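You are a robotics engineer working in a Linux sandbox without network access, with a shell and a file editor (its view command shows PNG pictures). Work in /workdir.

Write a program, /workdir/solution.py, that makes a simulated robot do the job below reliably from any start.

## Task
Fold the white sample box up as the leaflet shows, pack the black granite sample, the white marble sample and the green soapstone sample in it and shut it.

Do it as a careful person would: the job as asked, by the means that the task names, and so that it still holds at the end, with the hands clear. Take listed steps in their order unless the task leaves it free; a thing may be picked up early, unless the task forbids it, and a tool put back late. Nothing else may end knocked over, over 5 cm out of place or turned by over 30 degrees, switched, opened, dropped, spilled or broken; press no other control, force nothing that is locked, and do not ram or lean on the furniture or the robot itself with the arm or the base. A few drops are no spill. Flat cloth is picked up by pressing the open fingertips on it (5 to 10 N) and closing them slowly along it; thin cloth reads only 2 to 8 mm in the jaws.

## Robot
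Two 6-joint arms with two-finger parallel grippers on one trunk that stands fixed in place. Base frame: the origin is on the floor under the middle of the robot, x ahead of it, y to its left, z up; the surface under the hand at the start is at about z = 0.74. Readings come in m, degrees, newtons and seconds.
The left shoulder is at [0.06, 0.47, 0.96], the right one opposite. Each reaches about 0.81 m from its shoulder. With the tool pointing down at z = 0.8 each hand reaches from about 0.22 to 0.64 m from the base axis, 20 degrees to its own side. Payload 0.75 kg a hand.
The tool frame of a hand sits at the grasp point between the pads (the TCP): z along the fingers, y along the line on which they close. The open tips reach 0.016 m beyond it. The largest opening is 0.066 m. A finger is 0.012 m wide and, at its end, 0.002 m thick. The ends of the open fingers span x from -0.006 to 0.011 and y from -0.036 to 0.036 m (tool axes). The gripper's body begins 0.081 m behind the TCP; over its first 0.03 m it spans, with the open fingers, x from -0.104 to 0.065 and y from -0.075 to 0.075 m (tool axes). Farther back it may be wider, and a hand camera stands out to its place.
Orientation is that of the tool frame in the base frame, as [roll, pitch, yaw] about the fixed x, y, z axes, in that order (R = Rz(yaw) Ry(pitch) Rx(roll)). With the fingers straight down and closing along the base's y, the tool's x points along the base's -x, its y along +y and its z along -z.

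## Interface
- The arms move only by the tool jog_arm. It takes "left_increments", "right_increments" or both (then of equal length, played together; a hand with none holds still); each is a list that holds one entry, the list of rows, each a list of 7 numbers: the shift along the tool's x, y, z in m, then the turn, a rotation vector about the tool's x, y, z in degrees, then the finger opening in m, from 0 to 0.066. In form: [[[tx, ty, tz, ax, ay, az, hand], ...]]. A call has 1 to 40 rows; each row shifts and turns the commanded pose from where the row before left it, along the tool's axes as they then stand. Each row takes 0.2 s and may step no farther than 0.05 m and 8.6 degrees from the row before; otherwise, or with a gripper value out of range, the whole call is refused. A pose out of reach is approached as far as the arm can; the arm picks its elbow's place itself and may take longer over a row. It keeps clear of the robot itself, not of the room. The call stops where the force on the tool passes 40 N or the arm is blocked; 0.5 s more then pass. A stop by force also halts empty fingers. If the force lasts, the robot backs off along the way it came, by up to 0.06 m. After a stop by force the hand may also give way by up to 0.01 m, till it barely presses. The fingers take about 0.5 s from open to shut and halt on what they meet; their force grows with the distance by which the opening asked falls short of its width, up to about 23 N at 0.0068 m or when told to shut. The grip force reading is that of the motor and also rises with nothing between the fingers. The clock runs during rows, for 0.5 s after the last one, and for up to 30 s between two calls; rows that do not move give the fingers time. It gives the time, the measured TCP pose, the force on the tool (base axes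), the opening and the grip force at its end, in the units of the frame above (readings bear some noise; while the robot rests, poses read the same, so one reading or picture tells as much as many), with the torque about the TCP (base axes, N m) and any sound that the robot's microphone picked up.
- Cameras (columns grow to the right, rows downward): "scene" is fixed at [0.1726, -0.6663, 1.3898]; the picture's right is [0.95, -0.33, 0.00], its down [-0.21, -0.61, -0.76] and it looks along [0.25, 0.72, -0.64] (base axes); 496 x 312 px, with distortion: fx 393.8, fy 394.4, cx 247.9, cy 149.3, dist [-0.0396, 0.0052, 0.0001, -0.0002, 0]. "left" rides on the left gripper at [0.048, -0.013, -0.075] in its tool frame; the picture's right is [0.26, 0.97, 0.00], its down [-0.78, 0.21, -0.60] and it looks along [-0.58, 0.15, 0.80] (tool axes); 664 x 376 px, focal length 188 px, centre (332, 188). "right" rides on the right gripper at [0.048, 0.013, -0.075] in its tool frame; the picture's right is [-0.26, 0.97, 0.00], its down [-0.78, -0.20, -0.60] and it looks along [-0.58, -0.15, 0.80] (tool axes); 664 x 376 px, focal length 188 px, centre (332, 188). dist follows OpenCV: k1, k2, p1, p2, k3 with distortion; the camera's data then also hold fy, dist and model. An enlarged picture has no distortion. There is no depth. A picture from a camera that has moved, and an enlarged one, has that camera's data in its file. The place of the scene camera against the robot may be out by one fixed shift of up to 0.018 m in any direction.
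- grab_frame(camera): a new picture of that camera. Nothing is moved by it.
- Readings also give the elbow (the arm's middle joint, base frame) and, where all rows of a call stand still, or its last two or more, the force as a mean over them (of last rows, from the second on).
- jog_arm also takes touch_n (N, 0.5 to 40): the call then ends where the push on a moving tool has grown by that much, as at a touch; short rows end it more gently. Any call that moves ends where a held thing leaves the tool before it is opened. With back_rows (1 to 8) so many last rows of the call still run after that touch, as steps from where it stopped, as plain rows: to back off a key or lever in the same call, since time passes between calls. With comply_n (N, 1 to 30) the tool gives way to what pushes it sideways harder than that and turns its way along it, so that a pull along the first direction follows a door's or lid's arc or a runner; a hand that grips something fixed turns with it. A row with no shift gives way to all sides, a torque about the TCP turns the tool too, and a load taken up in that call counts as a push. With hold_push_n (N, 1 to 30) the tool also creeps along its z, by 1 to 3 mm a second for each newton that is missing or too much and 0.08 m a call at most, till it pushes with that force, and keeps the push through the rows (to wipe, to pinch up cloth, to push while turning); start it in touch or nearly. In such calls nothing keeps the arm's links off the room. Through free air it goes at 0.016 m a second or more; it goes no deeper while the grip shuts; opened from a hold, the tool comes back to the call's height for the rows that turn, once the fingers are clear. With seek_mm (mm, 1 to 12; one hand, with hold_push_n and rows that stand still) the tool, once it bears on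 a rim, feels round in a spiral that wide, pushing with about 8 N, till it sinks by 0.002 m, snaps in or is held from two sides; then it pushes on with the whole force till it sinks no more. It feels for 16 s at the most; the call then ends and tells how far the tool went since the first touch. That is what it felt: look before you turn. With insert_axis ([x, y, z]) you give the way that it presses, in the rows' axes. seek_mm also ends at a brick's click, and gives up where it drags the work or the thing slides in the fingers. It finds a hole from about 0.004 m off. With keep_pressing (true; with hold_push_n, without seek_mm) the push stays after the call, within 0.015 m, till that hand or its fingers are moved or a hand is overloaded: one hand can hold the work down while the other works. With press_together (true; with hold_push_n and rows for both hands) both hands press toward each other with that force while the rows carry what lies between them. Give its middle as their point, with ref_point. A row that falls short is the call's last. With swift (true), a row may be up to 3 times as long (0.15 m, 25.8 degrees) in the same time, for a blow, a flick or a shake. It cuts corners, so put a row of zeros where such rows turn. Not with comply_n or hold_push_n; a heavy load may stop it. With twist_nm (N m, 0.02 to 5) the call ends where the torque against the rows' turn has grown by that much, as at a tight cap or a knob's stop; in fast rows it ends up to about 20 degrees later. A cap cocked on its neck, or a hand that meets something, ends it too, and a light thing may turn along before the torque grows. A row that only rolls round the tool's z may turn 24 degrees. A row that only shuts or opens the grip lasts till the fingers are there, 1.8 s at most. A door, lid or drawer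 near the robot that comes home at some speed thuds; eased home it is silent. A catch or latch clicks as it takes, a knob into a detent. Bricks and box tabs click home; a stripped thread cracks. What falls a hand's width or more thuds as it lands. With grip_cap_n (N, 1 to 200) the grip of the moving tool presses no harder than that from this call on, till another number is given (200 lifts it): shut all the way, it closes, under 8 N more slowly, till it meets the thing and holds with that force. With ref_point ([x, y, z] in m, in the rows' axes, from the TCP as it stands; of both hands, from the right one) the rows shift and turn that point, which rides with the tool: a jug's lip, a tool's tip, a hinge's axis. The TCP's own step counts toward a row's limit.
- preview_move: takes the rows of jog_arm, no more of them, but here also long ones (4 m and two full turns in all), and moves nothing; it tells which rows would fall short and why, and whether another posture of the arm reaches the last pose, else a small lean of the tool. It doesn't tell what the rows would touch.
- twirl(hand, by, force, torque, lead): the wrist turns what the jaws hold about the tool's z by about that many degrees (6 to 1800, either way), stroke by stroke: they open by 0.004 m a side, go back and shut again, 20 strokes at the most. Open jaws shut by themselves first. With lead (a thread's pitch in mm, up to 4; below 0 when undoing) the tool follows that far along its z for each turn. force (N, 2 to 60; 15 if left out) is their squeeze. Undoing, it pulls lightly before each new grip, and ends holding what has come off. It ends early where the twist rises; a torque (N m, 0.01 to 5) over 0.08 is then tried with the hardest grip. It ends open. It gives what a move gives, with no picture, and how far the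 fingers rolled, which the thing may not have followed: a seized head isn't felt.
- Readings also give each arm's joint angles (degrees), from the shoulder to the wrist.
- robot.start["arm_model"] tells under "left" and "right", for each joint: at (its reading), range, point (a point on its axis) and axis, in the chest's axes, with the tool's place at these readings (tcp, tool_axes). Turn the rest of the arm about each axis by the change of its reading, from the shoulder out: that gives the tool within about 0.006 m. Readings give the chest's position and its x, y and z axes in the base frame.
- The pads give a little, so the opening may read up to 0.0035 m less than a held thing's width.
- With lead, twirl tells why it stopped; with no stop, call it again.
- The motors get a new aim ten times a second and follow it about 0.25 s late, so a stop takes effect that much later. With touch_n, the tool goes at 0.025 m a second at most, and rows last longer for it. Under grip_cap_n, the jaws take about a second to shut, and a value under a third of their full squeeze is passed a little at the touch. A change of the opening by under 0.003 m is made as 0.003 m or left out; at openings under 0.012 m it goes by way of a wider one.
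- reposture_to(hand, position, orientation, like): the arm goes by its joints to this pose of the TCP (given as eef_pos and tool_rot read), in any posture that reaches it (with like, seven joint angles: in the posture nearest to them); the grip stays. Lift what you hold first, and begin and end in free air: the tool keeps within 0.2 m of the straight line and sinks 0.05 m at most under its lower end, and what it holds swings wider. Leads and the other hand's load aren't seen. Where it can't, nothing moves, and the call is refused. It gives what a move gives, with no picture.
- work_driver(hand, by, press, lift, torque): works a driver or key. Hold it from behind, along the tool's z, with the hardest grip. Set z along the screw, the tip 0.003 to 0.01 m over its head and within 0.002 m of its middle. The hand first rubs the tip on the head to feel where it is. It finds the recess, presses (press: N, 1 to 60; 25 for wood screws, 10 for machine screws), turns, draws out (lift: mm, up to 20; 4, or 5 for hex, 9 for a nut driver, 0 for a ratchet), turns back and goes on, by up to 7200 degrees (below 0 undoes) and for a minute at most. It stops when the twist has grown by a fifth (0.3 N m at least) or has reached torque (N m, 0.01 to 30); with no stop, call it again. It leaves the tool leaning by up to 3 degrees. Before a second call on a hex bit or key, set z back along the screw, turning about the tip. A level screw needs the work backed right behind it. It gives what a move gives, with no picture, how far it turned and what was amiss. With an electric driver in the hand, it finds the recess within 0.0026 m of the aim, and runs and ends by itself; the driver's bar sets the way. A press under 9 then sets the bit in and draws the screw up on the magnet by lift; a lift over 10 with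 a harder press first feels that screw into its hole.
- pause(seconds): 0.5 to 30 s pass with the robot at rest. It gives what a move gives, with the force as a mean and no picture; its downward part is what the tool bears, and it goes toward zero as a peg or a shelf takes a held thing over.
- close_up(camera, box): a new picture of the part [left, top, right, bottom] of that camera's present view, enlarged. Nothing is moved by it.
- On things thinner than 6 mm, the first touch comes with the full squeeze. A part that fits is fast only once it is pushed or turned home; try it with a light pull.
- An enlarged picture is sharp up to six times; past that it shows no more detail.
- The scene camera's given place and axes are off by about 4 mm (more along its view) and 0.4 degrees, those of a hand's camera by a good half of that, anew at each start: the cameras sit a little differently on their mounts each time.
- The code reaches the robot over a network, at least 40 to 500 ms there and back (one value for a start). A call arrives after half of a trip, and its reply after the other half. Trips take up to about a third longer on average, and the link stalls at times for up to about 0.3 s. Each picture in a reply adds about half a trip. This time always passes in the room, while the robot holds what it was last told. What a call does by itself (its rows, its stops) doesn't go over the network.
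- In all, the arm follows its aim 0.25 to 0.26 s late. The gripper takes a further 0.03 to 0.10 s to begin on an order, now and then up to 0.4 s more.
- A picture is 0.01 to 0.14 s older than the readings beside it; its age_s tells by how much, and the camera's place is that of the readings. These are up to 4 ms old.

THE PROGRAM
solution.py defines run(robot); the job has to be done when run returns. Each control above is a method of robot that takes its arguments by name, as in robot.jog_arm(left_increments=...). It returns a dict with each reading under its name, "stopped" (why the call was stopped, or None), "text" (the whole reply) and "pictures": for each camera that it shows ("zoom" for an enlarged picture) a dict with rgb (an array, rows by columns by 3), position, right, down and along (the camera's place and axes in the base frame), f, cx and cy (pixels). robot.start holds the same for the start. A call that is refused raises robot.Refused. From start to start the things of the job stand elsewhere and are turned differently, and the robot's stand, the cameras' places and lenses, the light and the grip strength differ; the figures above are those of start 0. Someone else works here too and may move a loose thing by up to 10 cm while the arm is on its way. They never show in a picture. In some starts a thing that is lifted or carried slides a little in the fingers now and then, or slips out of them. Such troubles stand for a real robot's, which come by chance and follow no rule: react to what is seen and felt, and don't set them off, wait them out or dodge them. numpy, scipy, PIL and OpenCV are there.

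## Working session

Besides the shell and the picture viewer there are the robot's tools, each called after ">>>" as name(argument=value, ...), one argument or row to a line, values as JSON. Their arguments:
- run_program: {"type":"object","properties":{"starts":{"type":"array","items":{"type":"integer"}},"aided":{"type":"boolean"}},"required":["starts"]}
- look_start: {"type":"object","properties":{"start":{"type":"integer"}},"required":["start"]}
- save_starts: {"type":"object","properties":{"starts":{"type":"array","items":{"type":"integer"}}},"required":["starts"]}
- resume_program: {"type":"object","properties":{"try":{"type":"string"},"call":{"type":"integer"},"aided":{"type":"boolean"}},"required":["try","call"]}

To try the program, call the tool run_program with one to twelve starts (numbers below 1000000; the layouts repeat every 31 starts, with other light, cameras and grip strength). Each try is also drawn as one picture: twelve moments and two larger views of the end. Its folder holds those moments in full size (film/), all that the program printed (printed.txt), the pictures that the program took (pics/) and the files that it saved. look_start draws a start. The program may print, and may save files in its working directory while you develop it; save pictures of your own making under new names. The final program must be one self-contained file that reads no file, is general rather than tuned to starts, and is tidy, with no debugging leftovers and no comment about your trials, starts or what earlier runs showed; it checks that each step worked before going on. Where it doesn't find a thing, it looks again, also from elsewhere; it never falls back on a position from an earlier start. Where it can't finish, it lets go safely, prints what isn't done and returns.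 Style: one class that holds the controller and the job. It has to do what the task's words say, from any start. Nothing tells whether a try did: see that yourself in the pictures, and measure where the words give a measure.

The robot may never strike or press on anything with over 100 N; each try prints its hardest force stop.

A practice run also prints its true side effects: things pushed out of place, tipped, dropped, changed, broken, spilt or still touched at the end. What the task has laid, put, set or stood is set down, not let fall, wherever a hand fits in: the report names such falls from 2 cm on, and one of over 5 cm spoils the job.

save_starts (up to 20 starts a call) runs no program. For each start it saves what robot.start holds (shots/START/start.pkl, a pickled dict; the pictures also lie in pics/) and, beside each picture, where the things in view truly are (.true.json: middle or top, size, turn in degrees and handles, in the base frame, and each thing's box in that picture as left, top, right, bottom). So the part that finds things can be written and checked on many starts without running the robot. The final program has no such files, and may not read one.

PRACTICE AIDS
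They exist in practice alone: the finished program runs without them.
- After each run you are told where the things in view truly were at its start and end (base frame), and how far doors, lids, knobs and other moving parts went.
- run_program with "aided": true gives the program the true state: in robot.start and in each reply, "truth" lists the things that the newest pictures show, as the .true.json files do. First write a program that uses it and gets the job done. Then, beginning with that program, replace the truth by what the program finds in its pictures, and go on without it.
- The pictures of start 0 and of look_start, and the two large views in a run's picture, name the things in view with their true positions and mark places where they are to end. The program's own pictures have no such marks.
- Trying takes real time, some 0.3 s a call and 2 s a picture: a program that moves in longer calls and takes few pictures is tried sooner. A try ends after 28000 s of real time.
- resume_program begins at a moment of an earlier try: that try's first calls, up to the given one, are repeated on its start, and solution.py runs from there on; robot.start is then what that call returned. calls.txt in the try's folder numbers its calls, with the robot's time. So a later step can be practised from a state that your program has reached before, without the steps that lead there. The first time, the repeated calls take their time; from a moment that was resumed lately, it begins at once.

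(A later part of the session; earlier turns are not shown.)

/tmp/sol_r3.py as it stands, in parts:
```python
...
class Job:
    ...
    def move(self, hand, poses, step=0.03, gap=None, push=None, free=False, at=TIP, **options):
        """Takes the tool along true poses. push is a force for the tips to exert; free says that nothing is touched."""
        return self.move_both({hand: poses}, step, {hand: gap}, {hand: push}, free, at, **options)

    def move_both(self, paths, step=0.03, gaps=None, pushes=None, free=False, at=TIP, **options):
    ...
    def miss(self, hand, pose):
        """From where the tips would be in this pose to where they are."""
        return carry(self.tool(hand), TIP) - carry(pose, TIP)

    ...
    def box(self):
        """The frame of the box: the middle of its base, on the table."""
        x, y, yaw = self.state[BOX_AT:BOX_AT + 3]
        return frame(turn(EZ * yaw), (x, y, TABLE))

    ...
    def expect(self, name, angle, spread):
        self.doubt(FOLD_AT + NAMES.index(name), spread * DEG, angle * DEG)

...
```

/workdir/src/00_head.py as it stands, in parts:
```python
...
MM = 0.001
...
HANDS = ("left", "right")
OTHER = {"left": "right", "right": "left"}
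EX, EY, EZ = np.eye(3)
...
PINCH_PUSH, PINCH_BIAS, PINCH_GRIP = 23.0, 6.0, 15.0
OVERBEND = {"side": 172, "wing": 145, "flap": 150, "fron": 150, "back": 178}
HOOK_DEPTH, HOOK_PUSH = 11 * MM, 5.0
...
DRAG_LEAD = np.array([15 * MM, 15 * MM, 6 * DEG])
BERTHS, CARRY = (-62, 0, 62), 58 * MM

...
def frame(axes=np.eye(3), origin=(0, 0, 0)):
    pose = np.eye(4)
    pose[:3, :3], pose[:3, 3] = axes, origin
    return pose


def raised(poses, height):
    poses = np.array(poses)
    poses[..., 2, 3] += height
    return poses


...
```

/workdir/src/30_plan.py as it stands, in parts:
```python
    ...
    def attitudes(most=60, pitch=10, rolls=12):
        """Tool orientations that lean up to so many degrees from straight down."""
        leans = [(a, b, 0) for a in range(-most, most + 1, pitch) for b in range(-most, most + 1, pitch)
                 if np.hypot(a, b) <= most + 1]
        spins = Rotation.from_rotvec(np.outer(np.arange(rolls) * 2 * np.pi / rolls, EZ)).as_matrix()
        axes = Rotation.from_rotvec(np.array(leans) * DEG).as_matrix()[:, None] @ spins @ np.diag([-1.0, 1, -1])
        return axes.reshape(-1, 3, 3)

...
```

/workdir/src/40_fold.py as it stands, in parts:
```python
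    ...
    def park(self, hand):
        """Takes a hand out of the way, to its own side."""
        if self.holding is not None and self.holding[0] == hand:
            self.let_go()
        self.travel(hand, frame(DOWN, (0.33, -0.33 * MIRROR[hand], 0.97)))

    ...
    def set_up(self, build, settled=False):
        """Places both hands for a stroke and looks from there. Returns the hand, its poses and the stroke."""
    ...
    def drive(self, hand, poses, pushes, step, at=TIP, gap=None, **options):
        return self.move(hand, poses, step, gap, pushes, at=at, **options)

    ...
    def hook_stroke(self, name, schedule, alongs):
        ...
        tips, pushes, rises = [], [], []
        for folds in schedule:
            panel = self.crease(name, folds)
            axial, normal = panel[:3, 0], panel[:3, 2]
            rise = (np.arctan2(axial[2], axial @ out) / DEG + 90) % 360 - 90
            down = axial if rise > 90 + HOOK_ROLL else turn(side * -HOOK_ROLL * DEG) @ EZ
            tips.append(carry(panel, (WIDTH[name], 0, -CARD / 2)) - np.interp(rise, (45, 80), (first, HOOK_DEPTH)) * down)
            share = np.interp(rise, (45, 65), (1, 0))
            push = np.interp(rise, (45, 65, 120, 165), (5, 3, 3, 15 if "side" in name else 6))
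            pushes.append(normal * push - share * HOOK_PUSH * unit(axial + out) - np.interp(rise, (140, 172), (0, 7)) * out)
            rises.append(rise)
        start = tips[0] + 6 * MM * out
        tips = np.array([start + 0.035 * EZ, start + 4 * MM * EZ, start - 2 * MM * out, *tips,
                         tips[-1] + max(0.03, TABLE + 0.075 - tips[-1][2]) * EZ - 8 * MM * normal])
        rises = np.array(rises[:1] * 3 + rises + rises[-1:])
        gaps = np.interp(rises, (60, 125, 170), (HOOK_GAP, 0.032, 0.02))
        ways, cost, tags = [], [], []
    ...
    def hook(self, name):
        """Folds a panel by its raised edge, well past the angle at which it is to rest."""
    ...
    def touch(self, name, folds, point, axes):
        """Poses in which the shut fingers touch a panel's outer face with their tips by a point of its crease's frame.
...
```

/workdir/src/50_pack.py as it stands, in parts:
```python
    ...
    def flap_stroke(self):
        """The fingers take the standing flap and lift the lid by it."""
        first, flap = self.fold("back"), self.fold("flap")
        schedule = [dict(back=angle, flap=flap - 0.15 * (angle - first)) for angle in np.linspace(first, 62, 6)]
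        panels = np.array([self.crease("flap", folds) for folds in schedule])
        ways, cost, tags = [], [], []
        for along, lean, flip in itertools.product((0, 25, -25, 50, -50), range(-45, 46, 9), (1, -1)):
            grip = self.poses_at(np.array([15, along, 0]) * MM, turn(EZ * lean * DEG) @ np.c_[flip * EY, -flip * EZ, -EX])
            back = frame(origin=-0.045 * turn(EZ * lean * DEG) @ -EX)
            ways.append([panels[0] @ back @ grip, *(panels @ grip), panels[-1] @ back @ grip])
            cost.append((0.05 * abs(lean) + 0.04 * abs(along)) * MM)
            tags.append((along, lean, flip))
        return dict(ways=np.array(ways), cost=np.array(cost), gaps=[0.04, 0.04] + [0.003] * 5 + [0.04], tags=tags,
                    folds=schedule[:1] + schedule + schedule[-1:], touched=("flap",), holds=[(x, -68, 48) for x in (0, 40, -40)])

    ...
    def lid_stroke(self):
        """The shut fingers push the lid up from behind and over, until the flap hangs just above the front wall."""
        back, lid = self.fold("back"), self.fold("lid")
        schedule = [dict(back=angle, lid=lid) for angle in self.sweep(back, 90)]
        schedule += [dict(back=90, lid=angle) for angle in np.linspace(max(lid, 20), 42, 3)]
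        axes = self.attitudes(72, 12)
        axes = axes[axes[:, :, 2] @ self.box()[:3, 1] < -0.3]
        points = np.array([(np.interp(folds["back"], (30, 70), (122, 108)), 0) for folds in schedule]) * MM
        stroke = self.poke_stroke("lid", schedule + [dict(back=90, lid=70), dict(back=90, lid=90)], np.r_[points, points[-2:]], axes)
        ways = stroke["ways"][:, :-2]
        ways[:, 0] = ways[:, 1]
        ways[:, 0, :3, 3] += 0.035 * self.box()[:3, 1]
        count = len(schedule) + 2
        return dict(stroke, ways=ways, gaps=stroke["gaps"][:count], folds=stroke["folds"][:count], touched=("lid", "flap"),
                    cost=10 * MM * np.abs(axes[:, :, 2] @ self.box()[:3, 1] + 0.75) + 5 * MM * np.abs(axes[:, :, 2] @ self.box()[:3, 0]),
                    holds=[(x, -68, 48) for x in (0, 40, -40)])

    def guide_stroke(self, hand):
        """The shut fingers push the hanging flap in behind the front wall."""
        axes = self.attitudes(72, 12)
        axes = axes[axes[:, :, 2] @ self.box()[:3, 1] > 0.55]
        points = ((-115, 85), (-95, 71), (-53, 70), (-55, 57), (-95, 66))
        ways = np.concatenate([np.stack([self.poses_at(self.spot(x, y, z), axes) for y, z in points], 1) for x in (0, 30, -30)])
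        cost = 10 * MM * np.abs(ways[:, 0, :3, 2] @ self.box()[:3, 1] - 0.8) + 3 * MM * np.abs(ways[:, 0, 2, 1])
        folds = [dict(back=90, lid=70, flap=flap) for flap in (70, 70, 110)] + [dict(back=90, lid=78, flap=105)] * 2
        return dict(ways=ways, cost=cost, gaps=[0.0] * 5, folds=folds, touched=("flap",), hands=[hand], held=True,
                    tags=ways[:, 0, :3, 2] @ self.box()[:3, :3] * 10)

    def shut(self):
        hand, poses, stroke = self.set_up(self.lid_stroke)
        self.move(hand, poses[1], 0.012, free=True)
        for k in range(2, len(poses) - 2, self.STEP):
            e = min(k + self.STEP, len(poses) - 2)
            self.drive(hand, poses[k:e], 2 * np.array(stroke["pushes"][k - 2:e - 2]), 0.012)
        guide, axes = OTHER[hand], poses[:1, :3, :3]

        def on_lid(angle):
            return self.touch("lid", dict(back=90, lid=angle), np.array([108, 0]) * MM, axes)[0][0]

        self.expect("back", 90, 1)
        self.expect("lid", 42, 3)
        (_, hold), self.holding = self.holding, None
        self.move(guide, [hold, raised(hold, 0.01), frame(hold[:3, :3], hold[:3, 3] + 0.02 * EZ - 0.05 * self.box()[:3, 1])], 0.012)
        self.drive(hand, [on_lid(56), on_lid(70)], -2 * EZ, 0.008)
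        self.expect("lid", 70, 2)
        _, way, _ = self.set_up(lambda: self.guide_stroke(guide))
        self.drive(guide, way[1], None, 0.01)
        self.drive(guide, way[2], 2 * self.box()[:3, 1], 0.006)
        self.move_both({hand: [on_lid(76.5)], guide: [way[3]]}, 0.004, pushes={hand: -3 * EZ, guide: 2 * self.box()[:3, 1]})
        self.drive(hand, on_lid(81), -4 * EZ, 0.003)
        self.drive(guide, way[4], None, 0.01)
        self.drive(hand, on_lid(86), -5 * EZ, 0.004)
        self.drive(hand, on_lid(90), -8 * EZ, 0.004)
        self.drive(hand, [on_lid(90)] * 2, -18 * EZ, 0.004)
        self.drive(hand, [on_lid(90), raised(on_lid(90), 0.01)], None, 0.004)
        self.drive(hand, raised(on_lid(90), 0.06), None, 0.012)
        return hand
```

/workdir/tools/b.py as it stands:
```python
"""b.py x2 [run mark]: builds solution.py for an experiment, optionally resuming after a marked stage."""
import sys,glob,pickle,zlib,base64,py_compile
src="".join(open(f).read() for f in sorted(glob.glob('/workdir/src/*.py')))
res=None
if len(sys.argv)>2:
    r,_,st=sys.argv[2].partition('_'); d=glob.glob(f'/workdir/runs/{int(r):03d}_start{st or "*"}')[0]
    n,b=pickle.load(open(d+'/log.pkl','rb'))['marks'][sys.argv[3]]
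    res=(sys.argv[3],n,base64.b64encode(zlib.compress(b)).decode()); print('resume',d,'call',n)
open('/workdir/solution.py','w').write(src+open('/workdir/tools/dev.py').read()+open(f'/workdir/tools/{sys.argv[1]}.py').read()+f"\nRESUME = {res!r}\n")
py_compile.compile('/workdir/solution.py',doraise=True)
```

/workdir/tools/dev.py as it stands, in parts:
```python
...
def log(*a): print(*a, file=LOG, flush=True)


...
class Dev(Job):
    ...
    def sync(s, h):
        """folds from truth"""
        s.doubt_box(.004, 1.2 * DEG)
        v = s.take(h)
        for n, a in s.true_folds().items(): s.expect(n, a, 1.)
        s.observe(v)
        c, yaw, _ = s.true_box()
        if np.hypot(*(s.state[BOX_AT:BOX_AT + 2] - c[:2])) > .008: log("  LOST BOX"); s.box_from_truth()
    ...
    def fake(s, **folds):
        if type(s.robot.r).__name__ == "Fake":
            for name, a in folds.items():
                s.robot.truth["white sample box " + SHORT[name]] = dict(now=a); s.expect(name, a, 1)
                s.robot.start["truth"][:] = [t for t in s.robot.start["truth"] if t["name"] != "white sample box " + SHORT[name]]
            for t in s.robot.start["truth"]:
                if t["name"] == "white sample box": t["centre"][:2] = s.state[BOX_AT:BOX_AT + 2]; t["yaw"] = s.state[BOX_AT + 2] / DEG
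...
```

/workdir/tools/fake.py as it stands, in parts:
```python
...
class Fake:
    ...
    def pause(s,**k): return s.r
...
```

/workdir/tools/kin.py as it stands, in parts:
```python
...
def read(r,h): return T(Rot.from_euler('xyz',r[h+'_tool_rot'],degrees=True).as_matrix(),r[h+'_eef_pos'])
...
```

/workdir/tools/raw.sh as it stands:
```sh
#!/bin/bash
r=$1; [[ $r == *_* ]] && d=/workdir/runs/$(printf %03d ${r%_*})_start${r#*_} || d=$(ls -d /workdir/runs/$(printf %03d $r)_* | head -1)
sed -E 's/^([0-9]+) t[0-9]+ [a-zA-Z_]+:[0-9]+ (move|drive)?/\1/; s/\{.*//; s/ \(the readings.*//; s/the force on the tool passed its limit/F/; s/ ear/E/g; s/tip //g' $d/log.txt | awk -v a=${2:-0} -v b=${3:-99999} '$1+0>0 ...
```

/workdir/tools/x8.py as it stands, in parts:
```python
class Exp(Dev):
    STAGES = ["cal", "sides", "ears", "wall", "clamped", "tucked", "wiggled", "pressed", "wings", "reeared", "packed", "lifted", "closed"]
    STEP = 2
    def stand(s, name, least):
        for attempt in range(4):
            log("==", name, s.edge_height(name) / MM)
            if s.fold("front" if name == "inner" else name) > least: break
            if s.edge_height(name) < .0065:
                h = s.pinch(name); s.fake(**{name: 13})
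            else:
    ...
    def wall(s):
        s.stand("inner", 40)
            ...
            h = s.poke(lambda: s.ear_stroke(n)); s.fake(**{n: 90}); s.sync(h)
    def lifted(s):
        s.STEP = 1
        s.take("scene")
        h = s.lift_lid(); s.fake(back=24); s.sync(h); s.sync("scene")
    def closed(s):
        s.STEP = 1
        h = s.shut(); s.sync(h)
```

>>> resume_program(
  try="041_start0",
  call=331,
  aided=true,
)

```text
start 0: the program ran to its end; ended at 954 s after 96 calls; force stops 3, the hardest at 40 N; side effects: sample box lid is still touched; picture: runs/042_start0/film.png
truly, at the start (base frame, m): white sample box middle [0.371, 0.058, 0.741], turned -141.0 degrees; black granite sample middle [0.372, 0.325, 0.749], turned -87.0 degrees; white sample box inside top [0.372, 0.057, 0.743], turned -141.0 degrees; white marble sample middle [0.488, 0.417, 0.749], turned -115.0 degrees; green soapstone sample middle [0.522, -0.314, 0.749], turned -177.0 degrees; white sample box right back ear middle [0.326, -0.099, 0.741], turned to 0.0 degrees (shut 90.0, open 0.0); white sample box back wall middle [0.431, -0.015, 0.741], turned to -0.0 degrees (shut 90.0, open 0.0); white sample box right side middle [0.267, -0.026, 0.741], turned to 0.0 degrees (shut 90.0, open 0.0); white sample box right lid wing middle [0.392, -0.164, 0.741], turned to 0.0 degrees (shut 90.0, open 0.0); white sample box lid middle [0.487, -0.084, 0.741], turned to -0.0 degrees (shut 90.0, open 0.0); white sample box right front ear middle [0.206, 0.049, 0.741], turned to -0.0 degrees (shut 90.0, open 0.0); white sample box front wall middle [0.312, 0.132, 0.741], turned to -0.0 degrees (shut 90.0, open 0.0); white sample box left front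 ear middle [0.414, 0.218, 0.741], turned to -0.0 degrees (shut 90.0, open 0.0); white sample box wall top middle [0.295, 0.152, 0.741], turned to -0.0 degrees (shut 90.0, open 0.0); white sample box left back ear middle [0.534, 0.07, 0.741], turned to 0.0 degrees (shut 90.0, open 0.0); white sample box left side middle [0.475, 0.143, 0.741], turned to 0.0 degrees (shut 90.0, open 0.0)
truly, at the end (base frame, m): white sample box middle [0.437, 0.101, 0.741], turned 177.0 degrees; white sample box inside top [0.437, 0.1, 0.743], turned 177.0 degrees; white sample box lid middle [0.436, 0.072, 0.838], turned to 38.1 degrees (shut 90.0, open 0.0); white sample box wall top middle [0.44, 0.17, 0.787], turned to 89.0 degrees (shut 90.0, open 0.0); white sample box front wall middle [0.441, 0.173, 0.764], turned to 89.3 degrees (shut 90.0, open 0.0); white sample box lid flap middle [0.439, 0.132, 0.89], turned to 52.3 degrees (shut 90.0, open 0.0); white sample box right lid wing middle [0.324, 0.092, 0.83], turned to 70.9 degrees (shut 90.0, open 0.0); white sample box back wall middle [0.434, 0.03, 0.764], turned to 90.8 degrees (shut 90.0, open 0.0); white sample box right back ear middle [0.348, 0.041, 0.764], turned to 97.0 degrees (shut 90.0, open 0.0); white sample box left lid wing middle [0.548, 0.081, 0.83], turned to 74.0 degrees (shut 90.0, open 0.0); white sample box left side middle [0.549, 0.096, 0.764], turned to 89.0 degrees (shut 90.0, open 0.0); white sample box right side middle [0.325, 0.107, 0.764], turned to 89.0 degrees (shut 90.0, open 0.0); white sample box left back ear middle [0.521, 0.032, 0.764], turned to 96.8 degrees (shut 90.0, open 0.0); leaflet middle [0.74, 0.12, 0.873], turned -82.0 degrees
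truly, parts that move: white sample box right back ear turns from 90 (shut) to 0 (open) degrees: 0 at the start, 0 to 172 on the way, 97 at the end; white sample box back wall turns from 90 (shut) to 0 (open) degrees: -0 at the start, -0.1 to 91.5 on the way, 90.8 at the end; white sample box right side turns from 90 (shut) to 0 (open) degrees: 0 at the start, 0 to 89.7 on the way, 89 at the end; white sample box right lid wing turns from 90 (shut) to 0 (open) degrees: 0 at the start, 0 to 72.2 on the way, 70.9 at the end; white sample box lid turns from 90 (shut) to 0 (open) degrees: -0 at the start, -2.1 to 43 on the way, 38.1 at the end; white sample box right front ear turns from 90 (shut) to 0 (open) degrees: -0 at the start, -0 to -0 on the way, -0 at the end; white sample box front wall turns from 90 (shut) to 0 (open) degrees: -0 at the start, -0 to 89.4 on the way, 89.3 at the end; white sample box left front ear turns from 90 (shut) to 0 (open) degrees: -0 at the start, -0 to 89.6 on the way, 89.6 at the end
MARK packed 378
MARK lifted 395
MARK closed 427
```

```bash
cd /workdir && tools/raw.sh 42 378 430 190 | head -130; grep -E "sample \[" runs/042_start0/log.txt
```

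```text
379lifted scene 
 choose right (-25, 0, -1) room 8.0 [ 40. -68. 48.] [ 0. 0. -10.]
380travel L 36,-68,67 miss -4,0,4 F -0,1,3 g0.0 
381 L 40,-74,45 miss -0,-6,-3 F -2,3,20 g0.0 
382travel R 27,281,47 miss 2,-3,-2 F 6,1,3 g39.6 
 seen 147 53 [ 415.6 41.6 -175.5] 
384 R 25,258,12 miss 0,-1,-0 F 6,4,6 g39.6 
385 R 26,256,12 miss 1,-2,0 F 6,1,3 g2.2 flap=55.1 
386 R 26,249,52 miss 1,-3,1 F -3,-1,-8 g2.2 lid=5.6 flap=52.4 box 417,44,184 
387 R 26,236,88 miss 1,-2,-2 F -1,-2,-8 g2.2 lid=10.3 flap=51.3 box 417,44,184 tilt1 
388 R 26,214,123 miss 1,-1,-0 F 9,6,-2 g2.2 flap=49.6 box 417,44,184 tilt2 
389 R 26,186,151 miss 1,0,-0 F 11,8,-3 g2.2 flap=48.1 
390 R 25,151,172 miss -0,0,-1 F 12,14,-4 g2.2 back=51.1 flap=46.5 box 418,44,184 tilt1 
391set_gap R 24,151,173 miss -1,0,1 F 11,12,-3 g40.0 back=12.5 lid=-2.1 flap=52.3 box 418,44,184 
392 R 24,137,215 miss -1,1,-0 F 13,14,-5 g40.0 
 seen 114 83 [ 415.1 44.1 -175.9] 
394sync scene 
 seen 331 157 [ 415.6 44.6 -175.5] 
 choose right [-0.6 -7.4 -6.7] room 6.9 [ 40. -68. 48.] [ 0.3 4.1 -9.1]
396 L 35,-72,110 miss -2,-4,2 F -0,2,-5 g0.0 
397travel L 41,-69,67 miss 1,-1,4 F -7,7,-5 g0.0 
398 L 44,-72,43 miss 4,-4,-5 F -0,0,22 g0.0 
399travel R -1,275,6 miss -1,-0,1 F 7,1,4 g0.0 
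 seen 22 8 [ 416.3 43.2 -175.5] 
401 R -1,240,7 miss -1,-0,1 F 6,2,4 g0.0 back=13.6 
402 R -1,237,12 miss -1,-2,0 F -6,0,-7 g0.0 back=15.7 
403 R -0,228,54 miss -0,-2,0 F -8,-2,-6 g0.0 back=25.0 lid=1.4 
404 R 2,209,88 miss 2,-1,-2 F 0,1,-6 g0.0 back=34.8 lid=4.5 
405 R 1,182,115 miss 1,-0,-2 F -0,2,-6 g0.0 back=44.8 lid=7.7 
406 R 2,149,134 miss 2,1,-2 F 0,3,-7 g0.0 back=56.3 lid=9.8 
407 R 2,115,147 miss 2,-0,-2 F 9,7,1 g0.0 back=69.7 
408 R 3,81,152 miss 3,1,-2 F 8,7,1 g0.0 back=82.2 
409 R 2,40,146 miss 2,2,-3 F 9,10,2 g0.0 back=90.7 lid=19.0 backEL=92.0 
410 R 1,21,136 miss 1,3,-4 F 9,10,1 g0.0 lid=30.0 
411 R 1,4,124 miss 1,3,-4 F 8,10,2 g0.0 lid=41.3 
412 L 42,-119,68 miss 1,1,-0 F -7,5,-3 g0.0 
413 R -14,-29,120 miss -14,-1,33 F 10,14,22 g0.0 lid=43.0 backER=95.9 backEL=95.6 wingL=76.7 box 429,76,179 
 choose left [ 0.7 9.5 -3.1] room 2.7 False False
414travel L -26,-114,84 miss 4,1,-1 F 6,-3,4 g0.0 backER=104.8 backEL=104.6 wingL=75.7 
 seen 80 4 [ 416.9 44.9 -175.5] 
416 L -27,-94,73 miss 3,1,2 F 6,-4,4 g0.0 backER=106.4 backEL=106.2 
417 L -23,-48,74 miss 7,5,4 F 7,-5,5 g0.0 wingR=71.8 backEL=107.5 box 429,77,179 
418shut L -23,-49,61 miss 7,6,4 F 6,-3,5 g0.0 R -16,-35,120 miss -16,-3,44 F 13,17,25 g0.0 box 432,83,178 
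419 R -18,-39,119 miss -18,-4,51 F 15,20,31 g0.0 backEL=109.6 box 434,87,178 
420 L -27,-92,67 miss 3,3,1 F -7,4,-7 g0.0 backER=111.1 
421 R -18,-40,117 miss -18,-4,57 F -2,-2,-1 g0.0 lid=41.8 backER=105.6 wingL=74.7 box 434,94,177 !! stopped in row 3 (right hand): F at 40 N
422 R -19,-40,114 miss -19,-3,62 F 4,4,1 g0.0 backEL=106.5 box 435,96,177 !! stopped in row 17 (right hand): F at 40 N
423 R -20,-39,112 miss -20,-2,60 F 5,4,2 g0.0 box 435,97,177 !! stopped in row 13 (right hand): F at 40 N
424 R -23,-43,110 miss -23,-6,48 F -6,-2,15 g0.0 box 437,101,177 
425 R -8,-33,108 miss -8,3,-3 F -8,-5,-6 g0.0 lid=38.1 backER=98.3 wingR=70.9 
 seen 0 0 [ 416.9 44.9 -175.5] 
 LOST BOX
427_run_code backER=97.1 
green soapstone sample [-5.   4.8 12. ]
black granite sample [55.3  0.7 12. ]
white marble sample [-63.6  -6.6  12. ]
```

View /workdir/runs/042_start0/film.png

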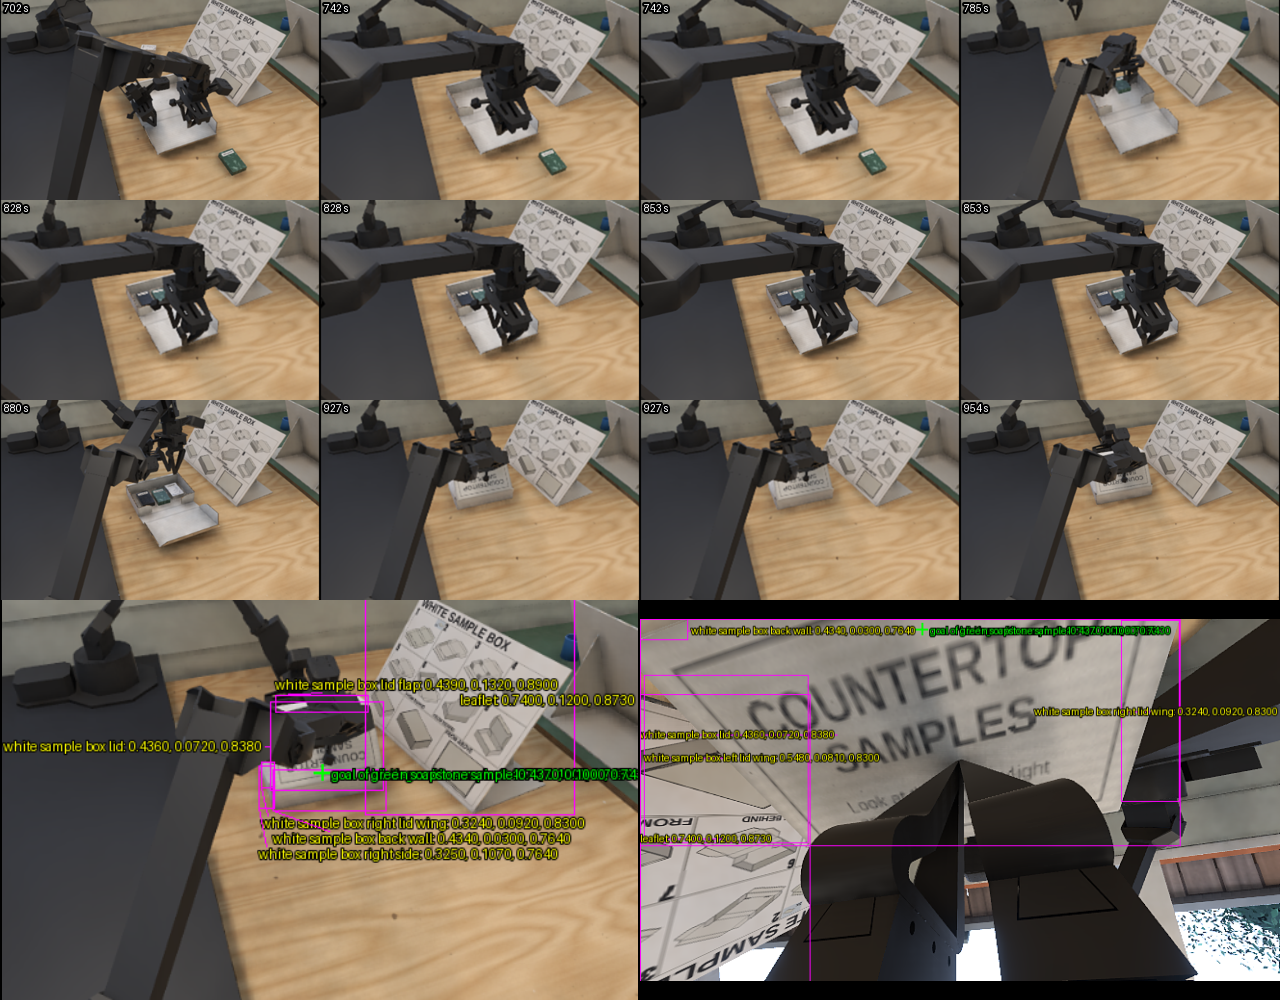

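```bash
cd /workdir && python3 - <<'E'
p='src/00_head.py'; s=open(p).read()
s=s.replace('"wing": 145, "flap": 150','"wing": 174, "flap": 135')
open(p,'w').write(s)
p='src/40_fold.py'; s=open(p).read()
s=s.replace('(5, 3, 3, 15 if "side" in name else 6)','(5, 3, 3, 15 if "side" in name else 11)')
open(p,'w').write(s)
p='tools/x8.py'; s=open(p).read()
s=s.replace('"reeared", "packed"','"reeared", "rewinged", "packed"')
s=s.replace('''    def lifted(s):''','''    def rewinged(s):
        s.STEP = 3
        for n in ("wingR", "wingL"):
            h = s.hook(n); s.fake(**{n: 90}); s.sync(h)
    def lifted(s):''')
s=s.replace("h = s.shut(); s.sync(h)",'h = s.shut(); s.sync(h); s.park("left"); s.park("right"); s.sync("scene"); s.robot.pause(seconds=10)')
open(p,'w').write(s)
p='src/50_pack.py'; s=open(p).read()
s=s.replace("np.linspace(first, 62, 6)","np.linspace(first, 72, 7)").replace("[0.003] * 5","[0.003] * 6")
s=s.replace('''        self.drive(hand, [on_lid(56), on_lid(70)], -2 * EZ, 0.008)
''','''        for angle in (49, 56, 70):
            self.drive(hand, on_lid(angle), -2 * EZ, 0.006)
''')
open(p,'w').write(s)
E
python3 tools/b.py x8 41 reeared && time python3 tools/fake.py 0 2>&1 | tail -12; grep -E "choose|station|worth|==|TROUB" /tmp/log.txt | cut -c1-150 | head -50
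```

```text
resume /workdir/runs/041_start0 call 331
MARK rewinged 354
MARK packed 404
MARK lifted 422
MARK closed 459
  choose right (12, 0, 1, 0) room 6.9 [ 10. 135.   3.] [ 0.6  7.4 -6.7]
  choose right (-12, 0, -1, 0) room 6.9 [ 10. 135.   3.] [ 0.6  7.4 -6.7]
  choose right (16, -1, 1, 0, 0) room 17.5 False False
  choose left (0, 1, 1, 62, 0) room 2.4 False False
  choose left (0, -1, 1, -62, 0) room 2.9 False False
  choose right (-25, -18, -1) room 5.2 [-40. -68.  48.] [  0.   0. -10.]
  choose right [-0.6 -7.4 -6.7] room 11.1 [ 40. -68.  48.] [ 0.5  5.9 -8.1]
  choose left [ 0.7  9.5 -3.1] room 4.6 False False
real	0m11.361s
user	0m14.048s
sys	0m0.704s
```

>>> resume_program(
  try="041_start0",
  call=331,
  aided=true,
)

```text
start 0: the program ran to its end; ended at 1042 s after 133 calls; force stops 0; side effects: none; picture: runs/043_start0/film.png
truly, at the start (base frame, m): white sample box middle [0.371, 0.058, 0.741], turned -141.0 degrees; black granite sample middle [0.372, 0.325, 0.749], turned -87.0 degrees; white sample box inside top [0.372, 0.057, 0.743], turned -141.0 degrees; white marble sample middle [0.488, 0.417, 0.749], turned -115.0 degrees; green soapstone sample middle [0.522, -0.314, 0.749], turned -177.0 degrees; white sample box right back ear middle [0.326, -0.099, 0.741], turned to 0.0 degrees (shut 90.0, open 0.0); white sample box back wall middle [0.431, -0.015, 0.741], turned to -0.0 degrees (shut 90.0, open 0.0); white sample box right side middle [0.267, -0.026, 0.741], turned to 0.0 degrees (shut 90.0, open 0.0); white sample box right lid wing middle [0.392, -0.164, 0.741], turned to 0.0 degrees (shut 90.0, open 0.0); white sample box lid middle [0.487, -0.084, 0.741], turned to -0.0 degrees (shut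 90.0, open 0.0); white sample box right front ear middle [0.206, 0.049, 0.741], turned to -0.0 degrees (shut 90.0, open 0.0); white sample box front wall middle [0.312, 0.132, 0.741], turned to -0.0 degrees (shut 90.0, open 0.0); white sample box left front ear middle [0.414, 0.218, 0.741], turned to -0.0 degrees (shut 90.0, open 0.0); white sample box wall top middle [0.295, 0.152, 0.741], turned to -0.0 degrees (shut 90.0, open 0.0); white sample box left back ear middle [0.534, 0.07, 0.741], turned to 0.0 degrees (shut 90.0, open 0.0); white sample box left side middle [0.475, 0.143, 0.741], turned to 0.0 degrees (shut 90.0, open 0.0)
truly, at the end (base frame, m): white sample box middle [0.422, 0.044, 0.741], turned -178.0 degrees; white sample box wall top middle [0.42, 0.112, 0.787], turned to 89.5 degrees (shut 90.0, open 0.0); white sample box front wall middle [0.42, 0.115, 0.764], turned to 89.3 degrees (shut 90.0, open 0.0); white sample box inner wall middle [0.421, 0.108, 0.765], turned to 89.6 degrees (shut 90.0, open 0.0); white sample box lid middle [0.425, -0.039, 0.842], turned to 51.9 degrees (shut 90.0, open 0.0); white sample box right lid wing middle [0.318, -0.025, 0.84], turned to 93.1 degrees (shut 90.0, open 0.0); white sample box lid flap middle [0.424, -0.013, 0.921], turned to 22.6 degrees (shut 90.0, open 0.0); white sample box right side middle [0.311, 0.04, 0.764], turned to 89.1 degrees (shut 90.0, open 0.0); white sample box right back ear middle [0.338, -0.027, 0.764], turned to 88.8 degrees (shut 90.0, open 0.0); white sample box back wall middle [0.425, -0.042, 0.759], turned to 52.1 degrees (shut 90.0, open 0.0); white sample box left lid wing middle [0.53, -0.019, 0.84], turned to 94.6 degrees (shut 90.0, open 0.0); white sample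 box left side middle [0.534, 0.047, 0.764], turned to 89.1 degrees (shut 90.0, open 0.0); white sample box left back ear middle [0.511, -0.023, 0.764], turned to 88.0 degrees (shut 90.0, open 0.0)
truly, parts that move: white sample box right back ear turns from 90 (shut) to 0 (open) degrees: 0 at the start, 0 to 93.8 on the way, 88.8 at the end; white sample box back wall turns from 90 (shut) to 0 (open) degrees: -0 at the start, -0.1 to 90.7 on the way, 52.1 at the end; white sample box right side turns from 90 (shut) to 0 (open) degrees: 0 at the start, 0 to 89.1 on the way, 89.1 at the end; white sample box right lid wing turns from 90 (shut) to 0 (open) degrees: 0 at the start, 0 to 172 on the way, 93.1 at the end; white sample box lid turns from 90 (shut) to 0 (open) degrees: -0 at the start, -1.4 to 88.6 on the way, 51.9 at the end; white sample box right front ear turns from 90 (shut) to 0 (open) degrees: -0 at the start, -0 to 89.6 on the way, 89.6 at the end; white sample box front wall turns from 90 (shut) to 0 (open) degrees: -0 at the start, -0 to 89.7 on the way, 89.3 at the end; white sample box left front ear turns from 90 (shut) to 0 (open) degrees: -0 at the start, -0 to 89.6 on the way, 89.6 at the end
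MARK rewinged 354
MARK packed 409
MARK lifted 427
MARK closed 464
```

```bash
cd /workdir && tools/raw.sh 43 332 354 170 | grep = ; tools/raw.sh 43 412 470 190 | head -130; grep -E "sample \[|!!" runs/043_start0/log.txt | cut -c1-200
```

```text
332 L -31,1,60 miss 2,0,-3 F -0,0,-5 g0.0 top=89.2 inner=89.9 sideR=89.1 frontER=89.6 backER=93.8 wingR=70.8 sideL=89.1 backEL=90.3 wingL=78.1 box 417,45,184 
334travel L 11,136,19 miss 1,1,1 F 6,-10,4 g0.0 flap=56.9 
339 R 92,197,28 miss -6,2,1 F 7,5,2 g43.6 wingR=79.9 box 417,44,184 
340 R 81,197,27 miss -0,2,-1 F 9,7,5 g34.6 wingR=114.7 box 417,45,184 
341 R 65,199,10 miss -8,4,-3 F 9,4,4 g22.3 wingR=168.4 
342 R 65,199,9 miss -8,4,1 F 11,6,14 g20.5 wingR=172.0 
343 R 77,196,81 miss 4,1,-3 F 0,1,-6 g19.4 wingR=93.3 
348 R -88,192,23 miss 7,-3,-5 F -21,-9,-4 g41.8 wingL=87.8 
349 R -78,194,24 miss 1,-1,-2 F -20,-9,-3 g33.5 wingL=122.1 
350 R -61,193,9 miss 11,-2,-4 F -10,-2,10 g23.0 wingL=172.0 
352 R -72,197,80 miss 1,2,-4 F -0,-1,-6 g20.5 wingL=94.9 
412 L -39,-71,45 miss 1,-3,-3 F 1,-2,21 g0.0 
413travel R 35,278,49 miss -4,-4,1 F -3,-1,2 g39.6 
 seen 163 55 [ 414.5 43.4 -176.2] 
415 R 25,258,13 miss 0,-0,-0 F 6,5,8 g39.6 
416 R 24,258,13 miss -1,-0,-1 F 1,3,1 g2.2 
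417 R 24,251,51 miss -1,-1,-1 F -1,-0,-7 g2.2 back=7.8 lid=5.8 flap=53.2 
418 R 24,237,87 miss -1,-1,-1 F -4,-2,-9 g2.2 back=15.3 lid=10.3 flap=50.8 
419 R 25,217,118 miss 0,1,-2 F 6,6,-1 g2.2 back=25.0 box 417,45,184 tilt1 
420 R 26,190,145 miss 1,1,-3 F 6,8,-3 g2.2 back=38.0 flap=48.5 
421 R 26,158,166 miss 1,1,-4 F 7,12,-4 g2.2 back=50.7 flap=46.9 box 417,45,184 
422 R 26,120,181 miss 1,0,-4 F 9,15,-4 g2.2 back=63.5 flap=45.0 
423set_gap R 25,120,182 miss 0,-0,-2 F 8,11,-1 g40.0 back=16.9 lid=-1.4 flap=55.7 
424 R 40,98,217 miss 1,-2,-5 F 11,18,-4 g40.0 
 seen 119 77 [ 415.8 44.4 -176. ] 
426sync scene 
 seen 370 181 [ 416.2 45.3 -175.5] 
 choose right [-0.6 -7.4 -6.7] room 7.6 [-40. -68. 48.] [ 0.3 4.1 -9.1]
428 L -42,-70,103 miss 0,-3,-5 F -0,0,-5 g0.0 
429travel L -39,-69,63 miss 1,-1,-0 F 0,1,4 g0.0 
430 L -37,-71,43 miss 3,-3,-5 F 4,-2,22 g0.0 
431travel R -1,272,23 miss -1,-2,1 F 7,0,3 g0.0 box 417,44,184 
 seen 54 39 [ 416.3 42.4 -176.1] 
433 R -1,239,23 miss -1,0,-0 F 5,2,3 g0.0 
434 R 3,236,27 miss 3,-1,-2 F 0,1,-5 g0.0 
435 R 1,219,73 miss 1,-3,-1 F 1,1,-6 g0.0 back=29.5 lid=0.7 
436 R 0,193,105 miss 0,-1,-3 F 0,2,-6 g0.0 back=41.2 lid=3.4 
437 R 1,156,128 miss 1,-0,-5 F -0,3,-7 g0.0 back=53.9 lid=6.0 
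438 R 2,118,144 miss 2,-0,-3 F 9,7,1 g0.0 back=67.9 lid=8.3 
439 R 2,79,152 miss 2,0,-3 F 9,7,1 g0.0 back=82.6 
440 R -1,41,143 miss -1,3,-6 F 9,9,3 g0.0 back=90.7 lid=18.0 backEL=92.1 
441 R -3,23,134 miss -3,5,-6 F 9,10,1 g0.0 lid=28.9 
442 R -3,5,122 miss -3,4,-6 F 8,9,3 g0.0 lid=41.2 
443 L -39,-120,67 miss 0,1,-1 F -9,6,-4 g0.0 box 417,45,184 
444 R -2,-4,112 miss -2,4,-7 F 8,9,3 g0.0 lid=49.3 
445 R -2,-12,102 miss -2,4,-8 F 8,8,4 g0.0 lid=57.4 
446 R -3,-24,78 miss -3,5,-9 F 9,9,4 g0.0 lid=73.7 
 choose left [ 0.6 9.5 -3.1] room 2.7 False False
447travel L -30,-114,86 miss 0,1,1 F 6,-1,5 g0.0 
 seen 52 19 [ 416.3 41.6 -175.9] 
449 L -30,-97,70 miss 0,-2,-1 F 6,-3,6 g0.0 
450 L -34,-59,69 miss -4,-6,-1 F 9,-10,7 g0.0 back=85.6 lid=79.1 flap=77.3 backEL=89.2 box 419,42,183 
451shut L -36,-59,68 miss -6,-4,11 F 10,-13,15 g0.0 R -8,-26,79 miss -8,7,3 F 12,17,16 g0.0 box 420,42,182 
452 R -11,-28,79 miss -11,7,11 F 13,19,21 g0.0 back=86.8 lid=77.9 flap=78.9 box 422,43,182 
453 L -30,-95,64 miss -0,-0,-2 F -7,3,-7 g0.0 back=90.5 lid=83.6 flap=48.7 
454 R -7,-31,58 miss -7,5,-1 F 9,11,13 g0.0 lid=86.5 flap=24.7 backEL=91.1 
455 R -6,-36,55 miss -6,0,3 F 4,5,15 g0.0 lid=88.4 flap=3.0 box 422,44,182 
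456 R -7,-36,55 miss -7,0,3 F -1,-1,21 g0.0 flap=0.8 
457 R -2,-35,57 miss -2,2,-4 F -8,-7,-4 g0.0 lid=87.4 flap=16.4 
458 R 0,-32,97 miss 0,5,-15 F 0,1,-5 g0.0 back=84.6 lid=72.6 flap=22.5 backER=90.2 
 seen 60 60 [ 420.5 43.6 -178.3] 
460travel L 87,-291,216 miss -0,-2,2 F -7,3,0 g0.0 lid=71.5 
461travel R 106,371,214 miss 0,0,-0 F -7,-4,1 g0.0 back=52.1 lid=51.9 backER=88.8 
462sync scene backEL=88.0 
 seen 95 68 [ 421.9 47.2 -178.3] 
463closed 
green soapstone sample [-7.3  4.5 12. ]
379 t866 pack:1295 move L tip 19,-286,61 miss -0,-0,-4 F -1,1,0 g29.9 !! stopped in row 6 (left hand): the held thing left the tool; the commanded pose is now the measured one
black granite sample [53.8  1.7 12. ]
white marble sample [-63.7  -7.6  12. ]
```

```bash
cd /workdir && python3 - <<'E'
p='src/50_pack.py'; s=open(p).read()
a=s.index("    def guide_stroke(")
s=s[:a]+'''    def guide_stroke(self, hand):
        """The shut fingers swing the hanging flap in, and go down with it to just above the front wall."""
        axes = self.attitudes(72, 12)
        axes = axes[axes[:, :, 2] @ self.box()[:3, 1] > 0.7]
        first = self.fold("flap")
        folds = [dict(back=88, lid=LID_AJAR, flap=flap) for flap in np.linspace(first, 126, 5)]
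        folds += [dict(back=88, lid=73, flap=117), dict(back=88, lid=79, flap=110)]
        ways = []
        for along in (0, 30, -30):
            way = [self.touch("flap", fold, np.array([radius, along]) * MM, axes)[0]
                   for fold, radius in zip(folds, (24, 25, 25, 25, 24, 22, 19))]
            way = [self.shifted(way[0], 0, -25, 14), self.shifted(way[0], 0, -5, 6), *way, self.shifted(way[-1], 0, -40, 12)]
            ways.append(np.stack(way, 1))
        ways = np.concatenate(ways)
        cost = 10 * MM * np.abs(ways[:, 0, :3, 2] @ self.box()[:3, 1] - 0.85) + 3 * MM * np.abs(ways[:, 0, 2, 0])
        return dict(ways=ways, cost=cost, gaps=[0.0] * 10, folds=folds[:1] * 2 + folds + folds[-1:], touched=("flap",),
                    hands=[hand], held=True, tags=ways[:, 0, :3, 2] @ self.box()[:3, :3] * 10)

    def shifted(self, poses, x, y, z):
        """Poses moved along the axes of the box (mm)."""
        return frame(origin=self.box()[:3, :3] @ (x, y, z) * MM) @ poses

    def shut(self):
        hand, poses, stroke = self.set_up(self.lid_stroke)
        self.move(hand, poses[1], 0.012, free=True)
        self.drive(hand, poses[2:-2], 2 * np.array(stroke["pushes"][:-2]), 0.012)
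        guide, axes, inward = OTHER[hand], poses[:1, :3, :3], self.box()[:3, 1]
        trim = {h: np.zeros(3) for h in HANDS}

        def on_lid(angle, radius=LID_LEVER):
            return self.touch("lid", dict(back=89, lid=angle), np.array([radius, 0]), axes)[0][0]

        def go(goals, pushes=None, step=0.005):
            """Moves the hands, and trims their next moves by how far they ended above or below their goals."""
            self.move_both({h: frame(origin=trim[h]) @ pose for h, pose in goals.items()}, step, pushes=pushes)
            high = {h: self.miss(h, np.reshape(pose, (-1, 4, 4))[-1])[2] for h, pose in goals.items()}
            for h in goals:
                trim[h][2] = np.clip(trim[h][2] - 0.8 * high[h], -10 * MM, 12 * MM)
            log("     high", {h: round(v / MM, 1) for h, v in high.items()}, trim[hand] / MM)
            return high

        self.expect("back", 90, 1)
        self.expect("lid", 42, 3)
        (_, hold), self.holding = self.holding, None
        self.move(guide, [hold, raised(hold, 0.01), self.shifted(hold, 0, -50, 20)], 0.012)
        for angle in (48, 55, 61, LID_AJAR):
            go({hand: on_lid(angle)})
        self.expect("lid", LID_AJAR, 2)
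        _, way, _ = self.set_up(lambda: self.guide_stroke(guide))
        go({guide: way[1]})
        for k in range(2, 7):
            go({guide: way[k]}, {guide: inward * (k - 1) * 1.2})
        for angle, k in ((73, 7), (79, 8)):
            go({hand: on_lid(angle), guide: way[k]}, {hand: -2 * inward, guide: 6 * inward}, 0.003)
        go({hand: on_lid(82)}, {hand: -3 * EZ}, 0.003)
        self.drive(guide, way[9], None, 0.01)
        self.drive(hand, on_lid(86), -8 * EZ, 0.004)
        self.drive(hand, on_lid(90), -14 * EZ, 0.004)
        self.drive(hand, [on_lid(90)] * 2, -22 * EZ, 0.004)
        self.drive(hand, [on_lid(90), raised(on_lid(90), 0.02)], None, 0.004)
        self.drive(hand, raised(on_lid(90), 0.09), None, 0.012)
        return hand
'''
s=s.replace('''points = np.array([(np.interp(folds["back"], (30, 70), (122, 108)), 0) for folds in schedule]) * MM''','''points = np.array([(np.interp(folds["back"] + folds["lid"], (30, 70, 130), (0.122, 0.108, LID_LEVER)), 0)
                           for folds in schedule])''')
s=s.replace("np.r_[points, points[-2:]]","np.r_[points, points[[-1, -1]]]")
open(p,'w').write(s)
p='src/00_head.py'; s=open(p).read()
s=s.replace("BERTHS, CARRY","LID_AJAR, LID_LEVER = 66.0, 75 * MM\nBERTHS, CARRY")
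open(p,'w').write(s)
E
python3 tools/b.py x8 43 lifted && time python3 tools/fake.py 0 2>&1 | tail -12; grep -E "choose|station|worth|==|TROUB" /tmp/log.txt | cut -c1-150 | head -50
```

```text
resume /workdir/runs/043_start0 call 427
MARK closed 462
  choose right [-0.6 -7.4 -6.7] room 7.6 [-40. -68.  48.] [ 0.3  4.1 -9.1]
  choose left [ 0.7  8.6 -5. ] room 7.1 False False
real	0m4.750s
user	0m5.165s
sys	0m0.404s
```

>>> resume_program(
  try="043_start0",
  call=427,
  aided=true,
)

```text
start 0: the program ran to its end; ended at 1033 s after 35 calls; force stops 1, the hardest at 40 N; side effects: none; picture: runs/044_start0/film.png
truly, at the start (base frame, m): white sample box middle [0.371, 0.058, 0.741], turned -141.0 degrees; black granite sample middle [0.372, 0.325, 0.749], turned -87.0 degrees; white sample box inside top [0.372, 0.057, 0.743], turned -141.0 degrees; white marble sample middle [0.488, 0.417, 0.749], turned -115.0 degrees; green soapstone sample middle [0.522, -0.314, 0.749], turned -177.0 degrees; white sample box right back ear middle [0.326, -0.099, 0.741], turned to 0.0 degrees (shut 90.0, open 0.0); white sample box back wall middle [0.431, -0.015, 0.741], turned to -0.0 degrees (shut 90.0, open 0.0); white sample box right side middle [0.267, -0.026, 0.741], turned to 0.0 degrees (shut 90.0, open 0.0); white sample box right lid wing middle [0.392, -0.164, 0.741], turned to 0.0 degrees (shut 90.0, open 0.0); white sample box lid middle [0.487, -0.084, 0.741], turned to -0.0 degrees (shut 90.0, open 0.0); white sample box right front ear middle [0.206, 0.049, 0.741], turned to -0.0 degrees (shut 90.0, open 0.0); white sample box front wall middle [0.312, 0.132, 0.741], turned to -0.0 degrees (shut 90.0, open 0.0); white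 sample box left front ear middle [0.414, 0.218, 0.741], turned to -0.0 degrees (shut 90.0, open 0.0); white sample box wall top middle [0.295, 0.152, 0.741], turned to -0.0 degrees (shut 90.0, open 0.0); white sample box left back ear middle [0.534, 0.07, 0.741], turned to 0.0 degrees (shut 90.0, open 0.0); white sample box left side middle [0.475, 0.143, 0.741], turned to 0.0 degrees (shut 90.0, open 0.0)
truly, at the end (base frame, m): white sample box middle [0.42, -0.049, 0.741], turned -165.0 degrees; black granite sample middle [0.406, 0.074, 0.749], turned -162.0 degrees; white sample box inside top [0.421, -0.051, 0.743], turned -165.0 degrees; green soapstone sample middle [0.424, -0.043, 0.752], turned -168.0 degrees; white sample box right lid wing middle [0.364, -0.256, 0.758], turned to 93.3 degrees (shut 90.0, open 0.0); white sample box lid flap middle [0.486, -0.3, 0.757], turned to 56.7 degrees (shut 90.0, open 0.0); white sample box right back ear middle [0.353, -0.135, 0.764], turned to 93.2 degrees (shut 90.0, open 0.0); white sample box lid middle [0.466, -0.227, 0.742], turned to 0.0 degrees (shut 90.0, open 0.0); white sample box back wall middle [0.444, -0.14, 0.741], turned to 0.0 degrees (shut 90.0, open 0.0); white sample box right side middle [0.312, -0.077, 0.764], turned to 89.2 degrees (shut 90.0, open 0.0); white sample box left lid wing middle [0.569, -0.203, 0.758], turned to 94.7 degrees (shut 90.0, open 0.0); white sample box left back ear middle [0.521, -0.094, 0.764], turned to 89.8 degrees (shut 90.0, open 0.0); white sample box wall top middle [0.403, 0.017, 0.787], turned to 87.4 degrees (shut 90.0, open 0.0); white sample box front wall middle [0.402, 0.02, 0.764], turned to 89.3 degrees (shut 90.0, open 0.0); white sample box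 inner wall middle [0.404, 0.014, 0.765], turned to 91.7 degrees (shut 90.0, open 0.0); white sample box left side middle [0.529, -0.021, 0.764], turned to 89.2 degrees (shut 90.0, open 0.0)
truly, parts that move: white sample box right back ear turns from 90 (shut) to 0 (open) degrees: 0 at the start, 0 to 93.8 on the way, 93.2 at the end; white sample box back wall turns from 90 (shut) to 0 (open) degrees: -0 at the start, -0.5 to -0 on the way, 0 at the end; white sample box right side turns from 90 (shut) to 0 (open) degrees: 0 at the start, 0 to 89.2 on the way, 89.2 at the end; white sample box right lid wing turns from 90 (shut) to 0 (open) degrees: 0 at the start, 0 to 172 on the way, 93.3 at the end; white sample box lid turns from 90 (shut) to 0 (open) degrees: -0 at the start, -0 to 0.1 on the way, 0 at the end; white sample box right front ear turns from 90 (shut) to 0 (open) degrees: -0 at the start, -0 to 89.6 on the way, 89.6 at the end; white sample box front wall turns from 90 (shut) to 0 (open) degrees: -0 at the start, -0 to 89.3 on the way, 89.3 at the end; white sample box left front ear turns from 90 (shut) to 0 (open) degrees: -0 at the start, -0 to -0 on the way, -0 at the end
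MARK closed 462
```

```bash
cd /workdir && tools/raw.sh 44 427 432 200; sed -n '376,384p' runs/044_start0/calls.txt; sed -n '376,384p' runs/043_start0/calls.txt;  tools/raw.sh 43 374 392 170
```

```text
428 L -57,-74,107 miss -15,-7,-1 F -0,0,-5 g0.0 top=87.4 inner=91.7 sideR=89.2 frontER=89.6 backER=93.2 wingR=93.4 sideL=89.2 backEL=89.8 box 420,-50,195 
429travel L -56,-71,67 miss -16,-3,4 F 0,0,2 g0.0 
430 L -39,-82,21 miss 1,-14,-27 F -1,1,2 g0.0 
431travel R 1,272,23 miss 1,-2,1 F 5,0,6 g0.0 flap=56.7 wingL=94.7 
 seen 38 5 [ 419.8 48.8 -175.4] 
376 861.0 s jog_arm
377 862.4 s jog_arm
378 863.4 s jog_arm
379 865.5 s jog_arm
380 866.6 s jog_arm
381 866.9 s grab_frame
382 868.5 s jog_arm
383 868.8 s grab_frame
384 871.2 s jog_arm
376 861.1 s jog_arm
377 862.5 s jog_arm
378 863.5 s jog_arm
379 865.7 s jog_arm
380 866.9 s jog_arm
381 867.1 s grab_frame
382 868.8 s jog_arm
383 869.0 s grab_frame
384 871.4 s jog_arm
374 L 21,-284,7 miss 2,2,0 F -1,0,-6 g65.9 
375 L 18,-283,8 miss -1,2,1 F -5,3,-3 g65.9 
376 L 21,-285,7 miss 2,1,-0 F -1,2,4 g65.9 
377 L 22,-286,5 miss 3,-0,-2 F 5,-3,3 g49.7 
378set_gap L 22,-286,5 miss 3,-0,-2 F 5,-3,3 g49.7 
379 L 19,-286,61 miss -0,-0,-4 F -1,1,0 g29.9 !! stopped in row 6 (left hand): the held thing left the tool; the commanded pose is now the measured one
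380set_gap L 19,-286,61 miss 0,-0,-0 F -1,-0,-0 g65.9 
381packed left 
 choose left (0, 1, 1, 62, 0) room 2.9 False False
382travel L 15,-289,66 miss -1,-3,-1 F 1,1,-5 g65.9 
 seen 0 0 [ 413.4 41.9 -175.5] 
384 L 13,-289,6 miss -3,-3,-1 F -1,-0,4 g65.9 
385 L 15,-289,6 miss -1,-3,-1 F -6,4,-5 g65.9 
386 L 13,-287,6 miss -2,-1,-1 F -6,3,-5 g65.9 
387 L 16,-287,7 miss -0,-1,-0 F -2,1,-4 g65.9 
388 L 15,-286,7 miss -1,-0,-0 F -2,2,0 g49.7 
389set_gap L 15,-286,7 miss -1,-0,-0 F -2,1,-0 g49.7 
390 L 15,-288,64 miss -1,-1,-1 F -0,0,-7 g49.7 
391 L 59,-3,64 miss -3,-3,-4 F 6,-12,0 g49.7 
392 L 58,-2,19 miss -4,-2,-3 F 0,1,1 g49.7 
```

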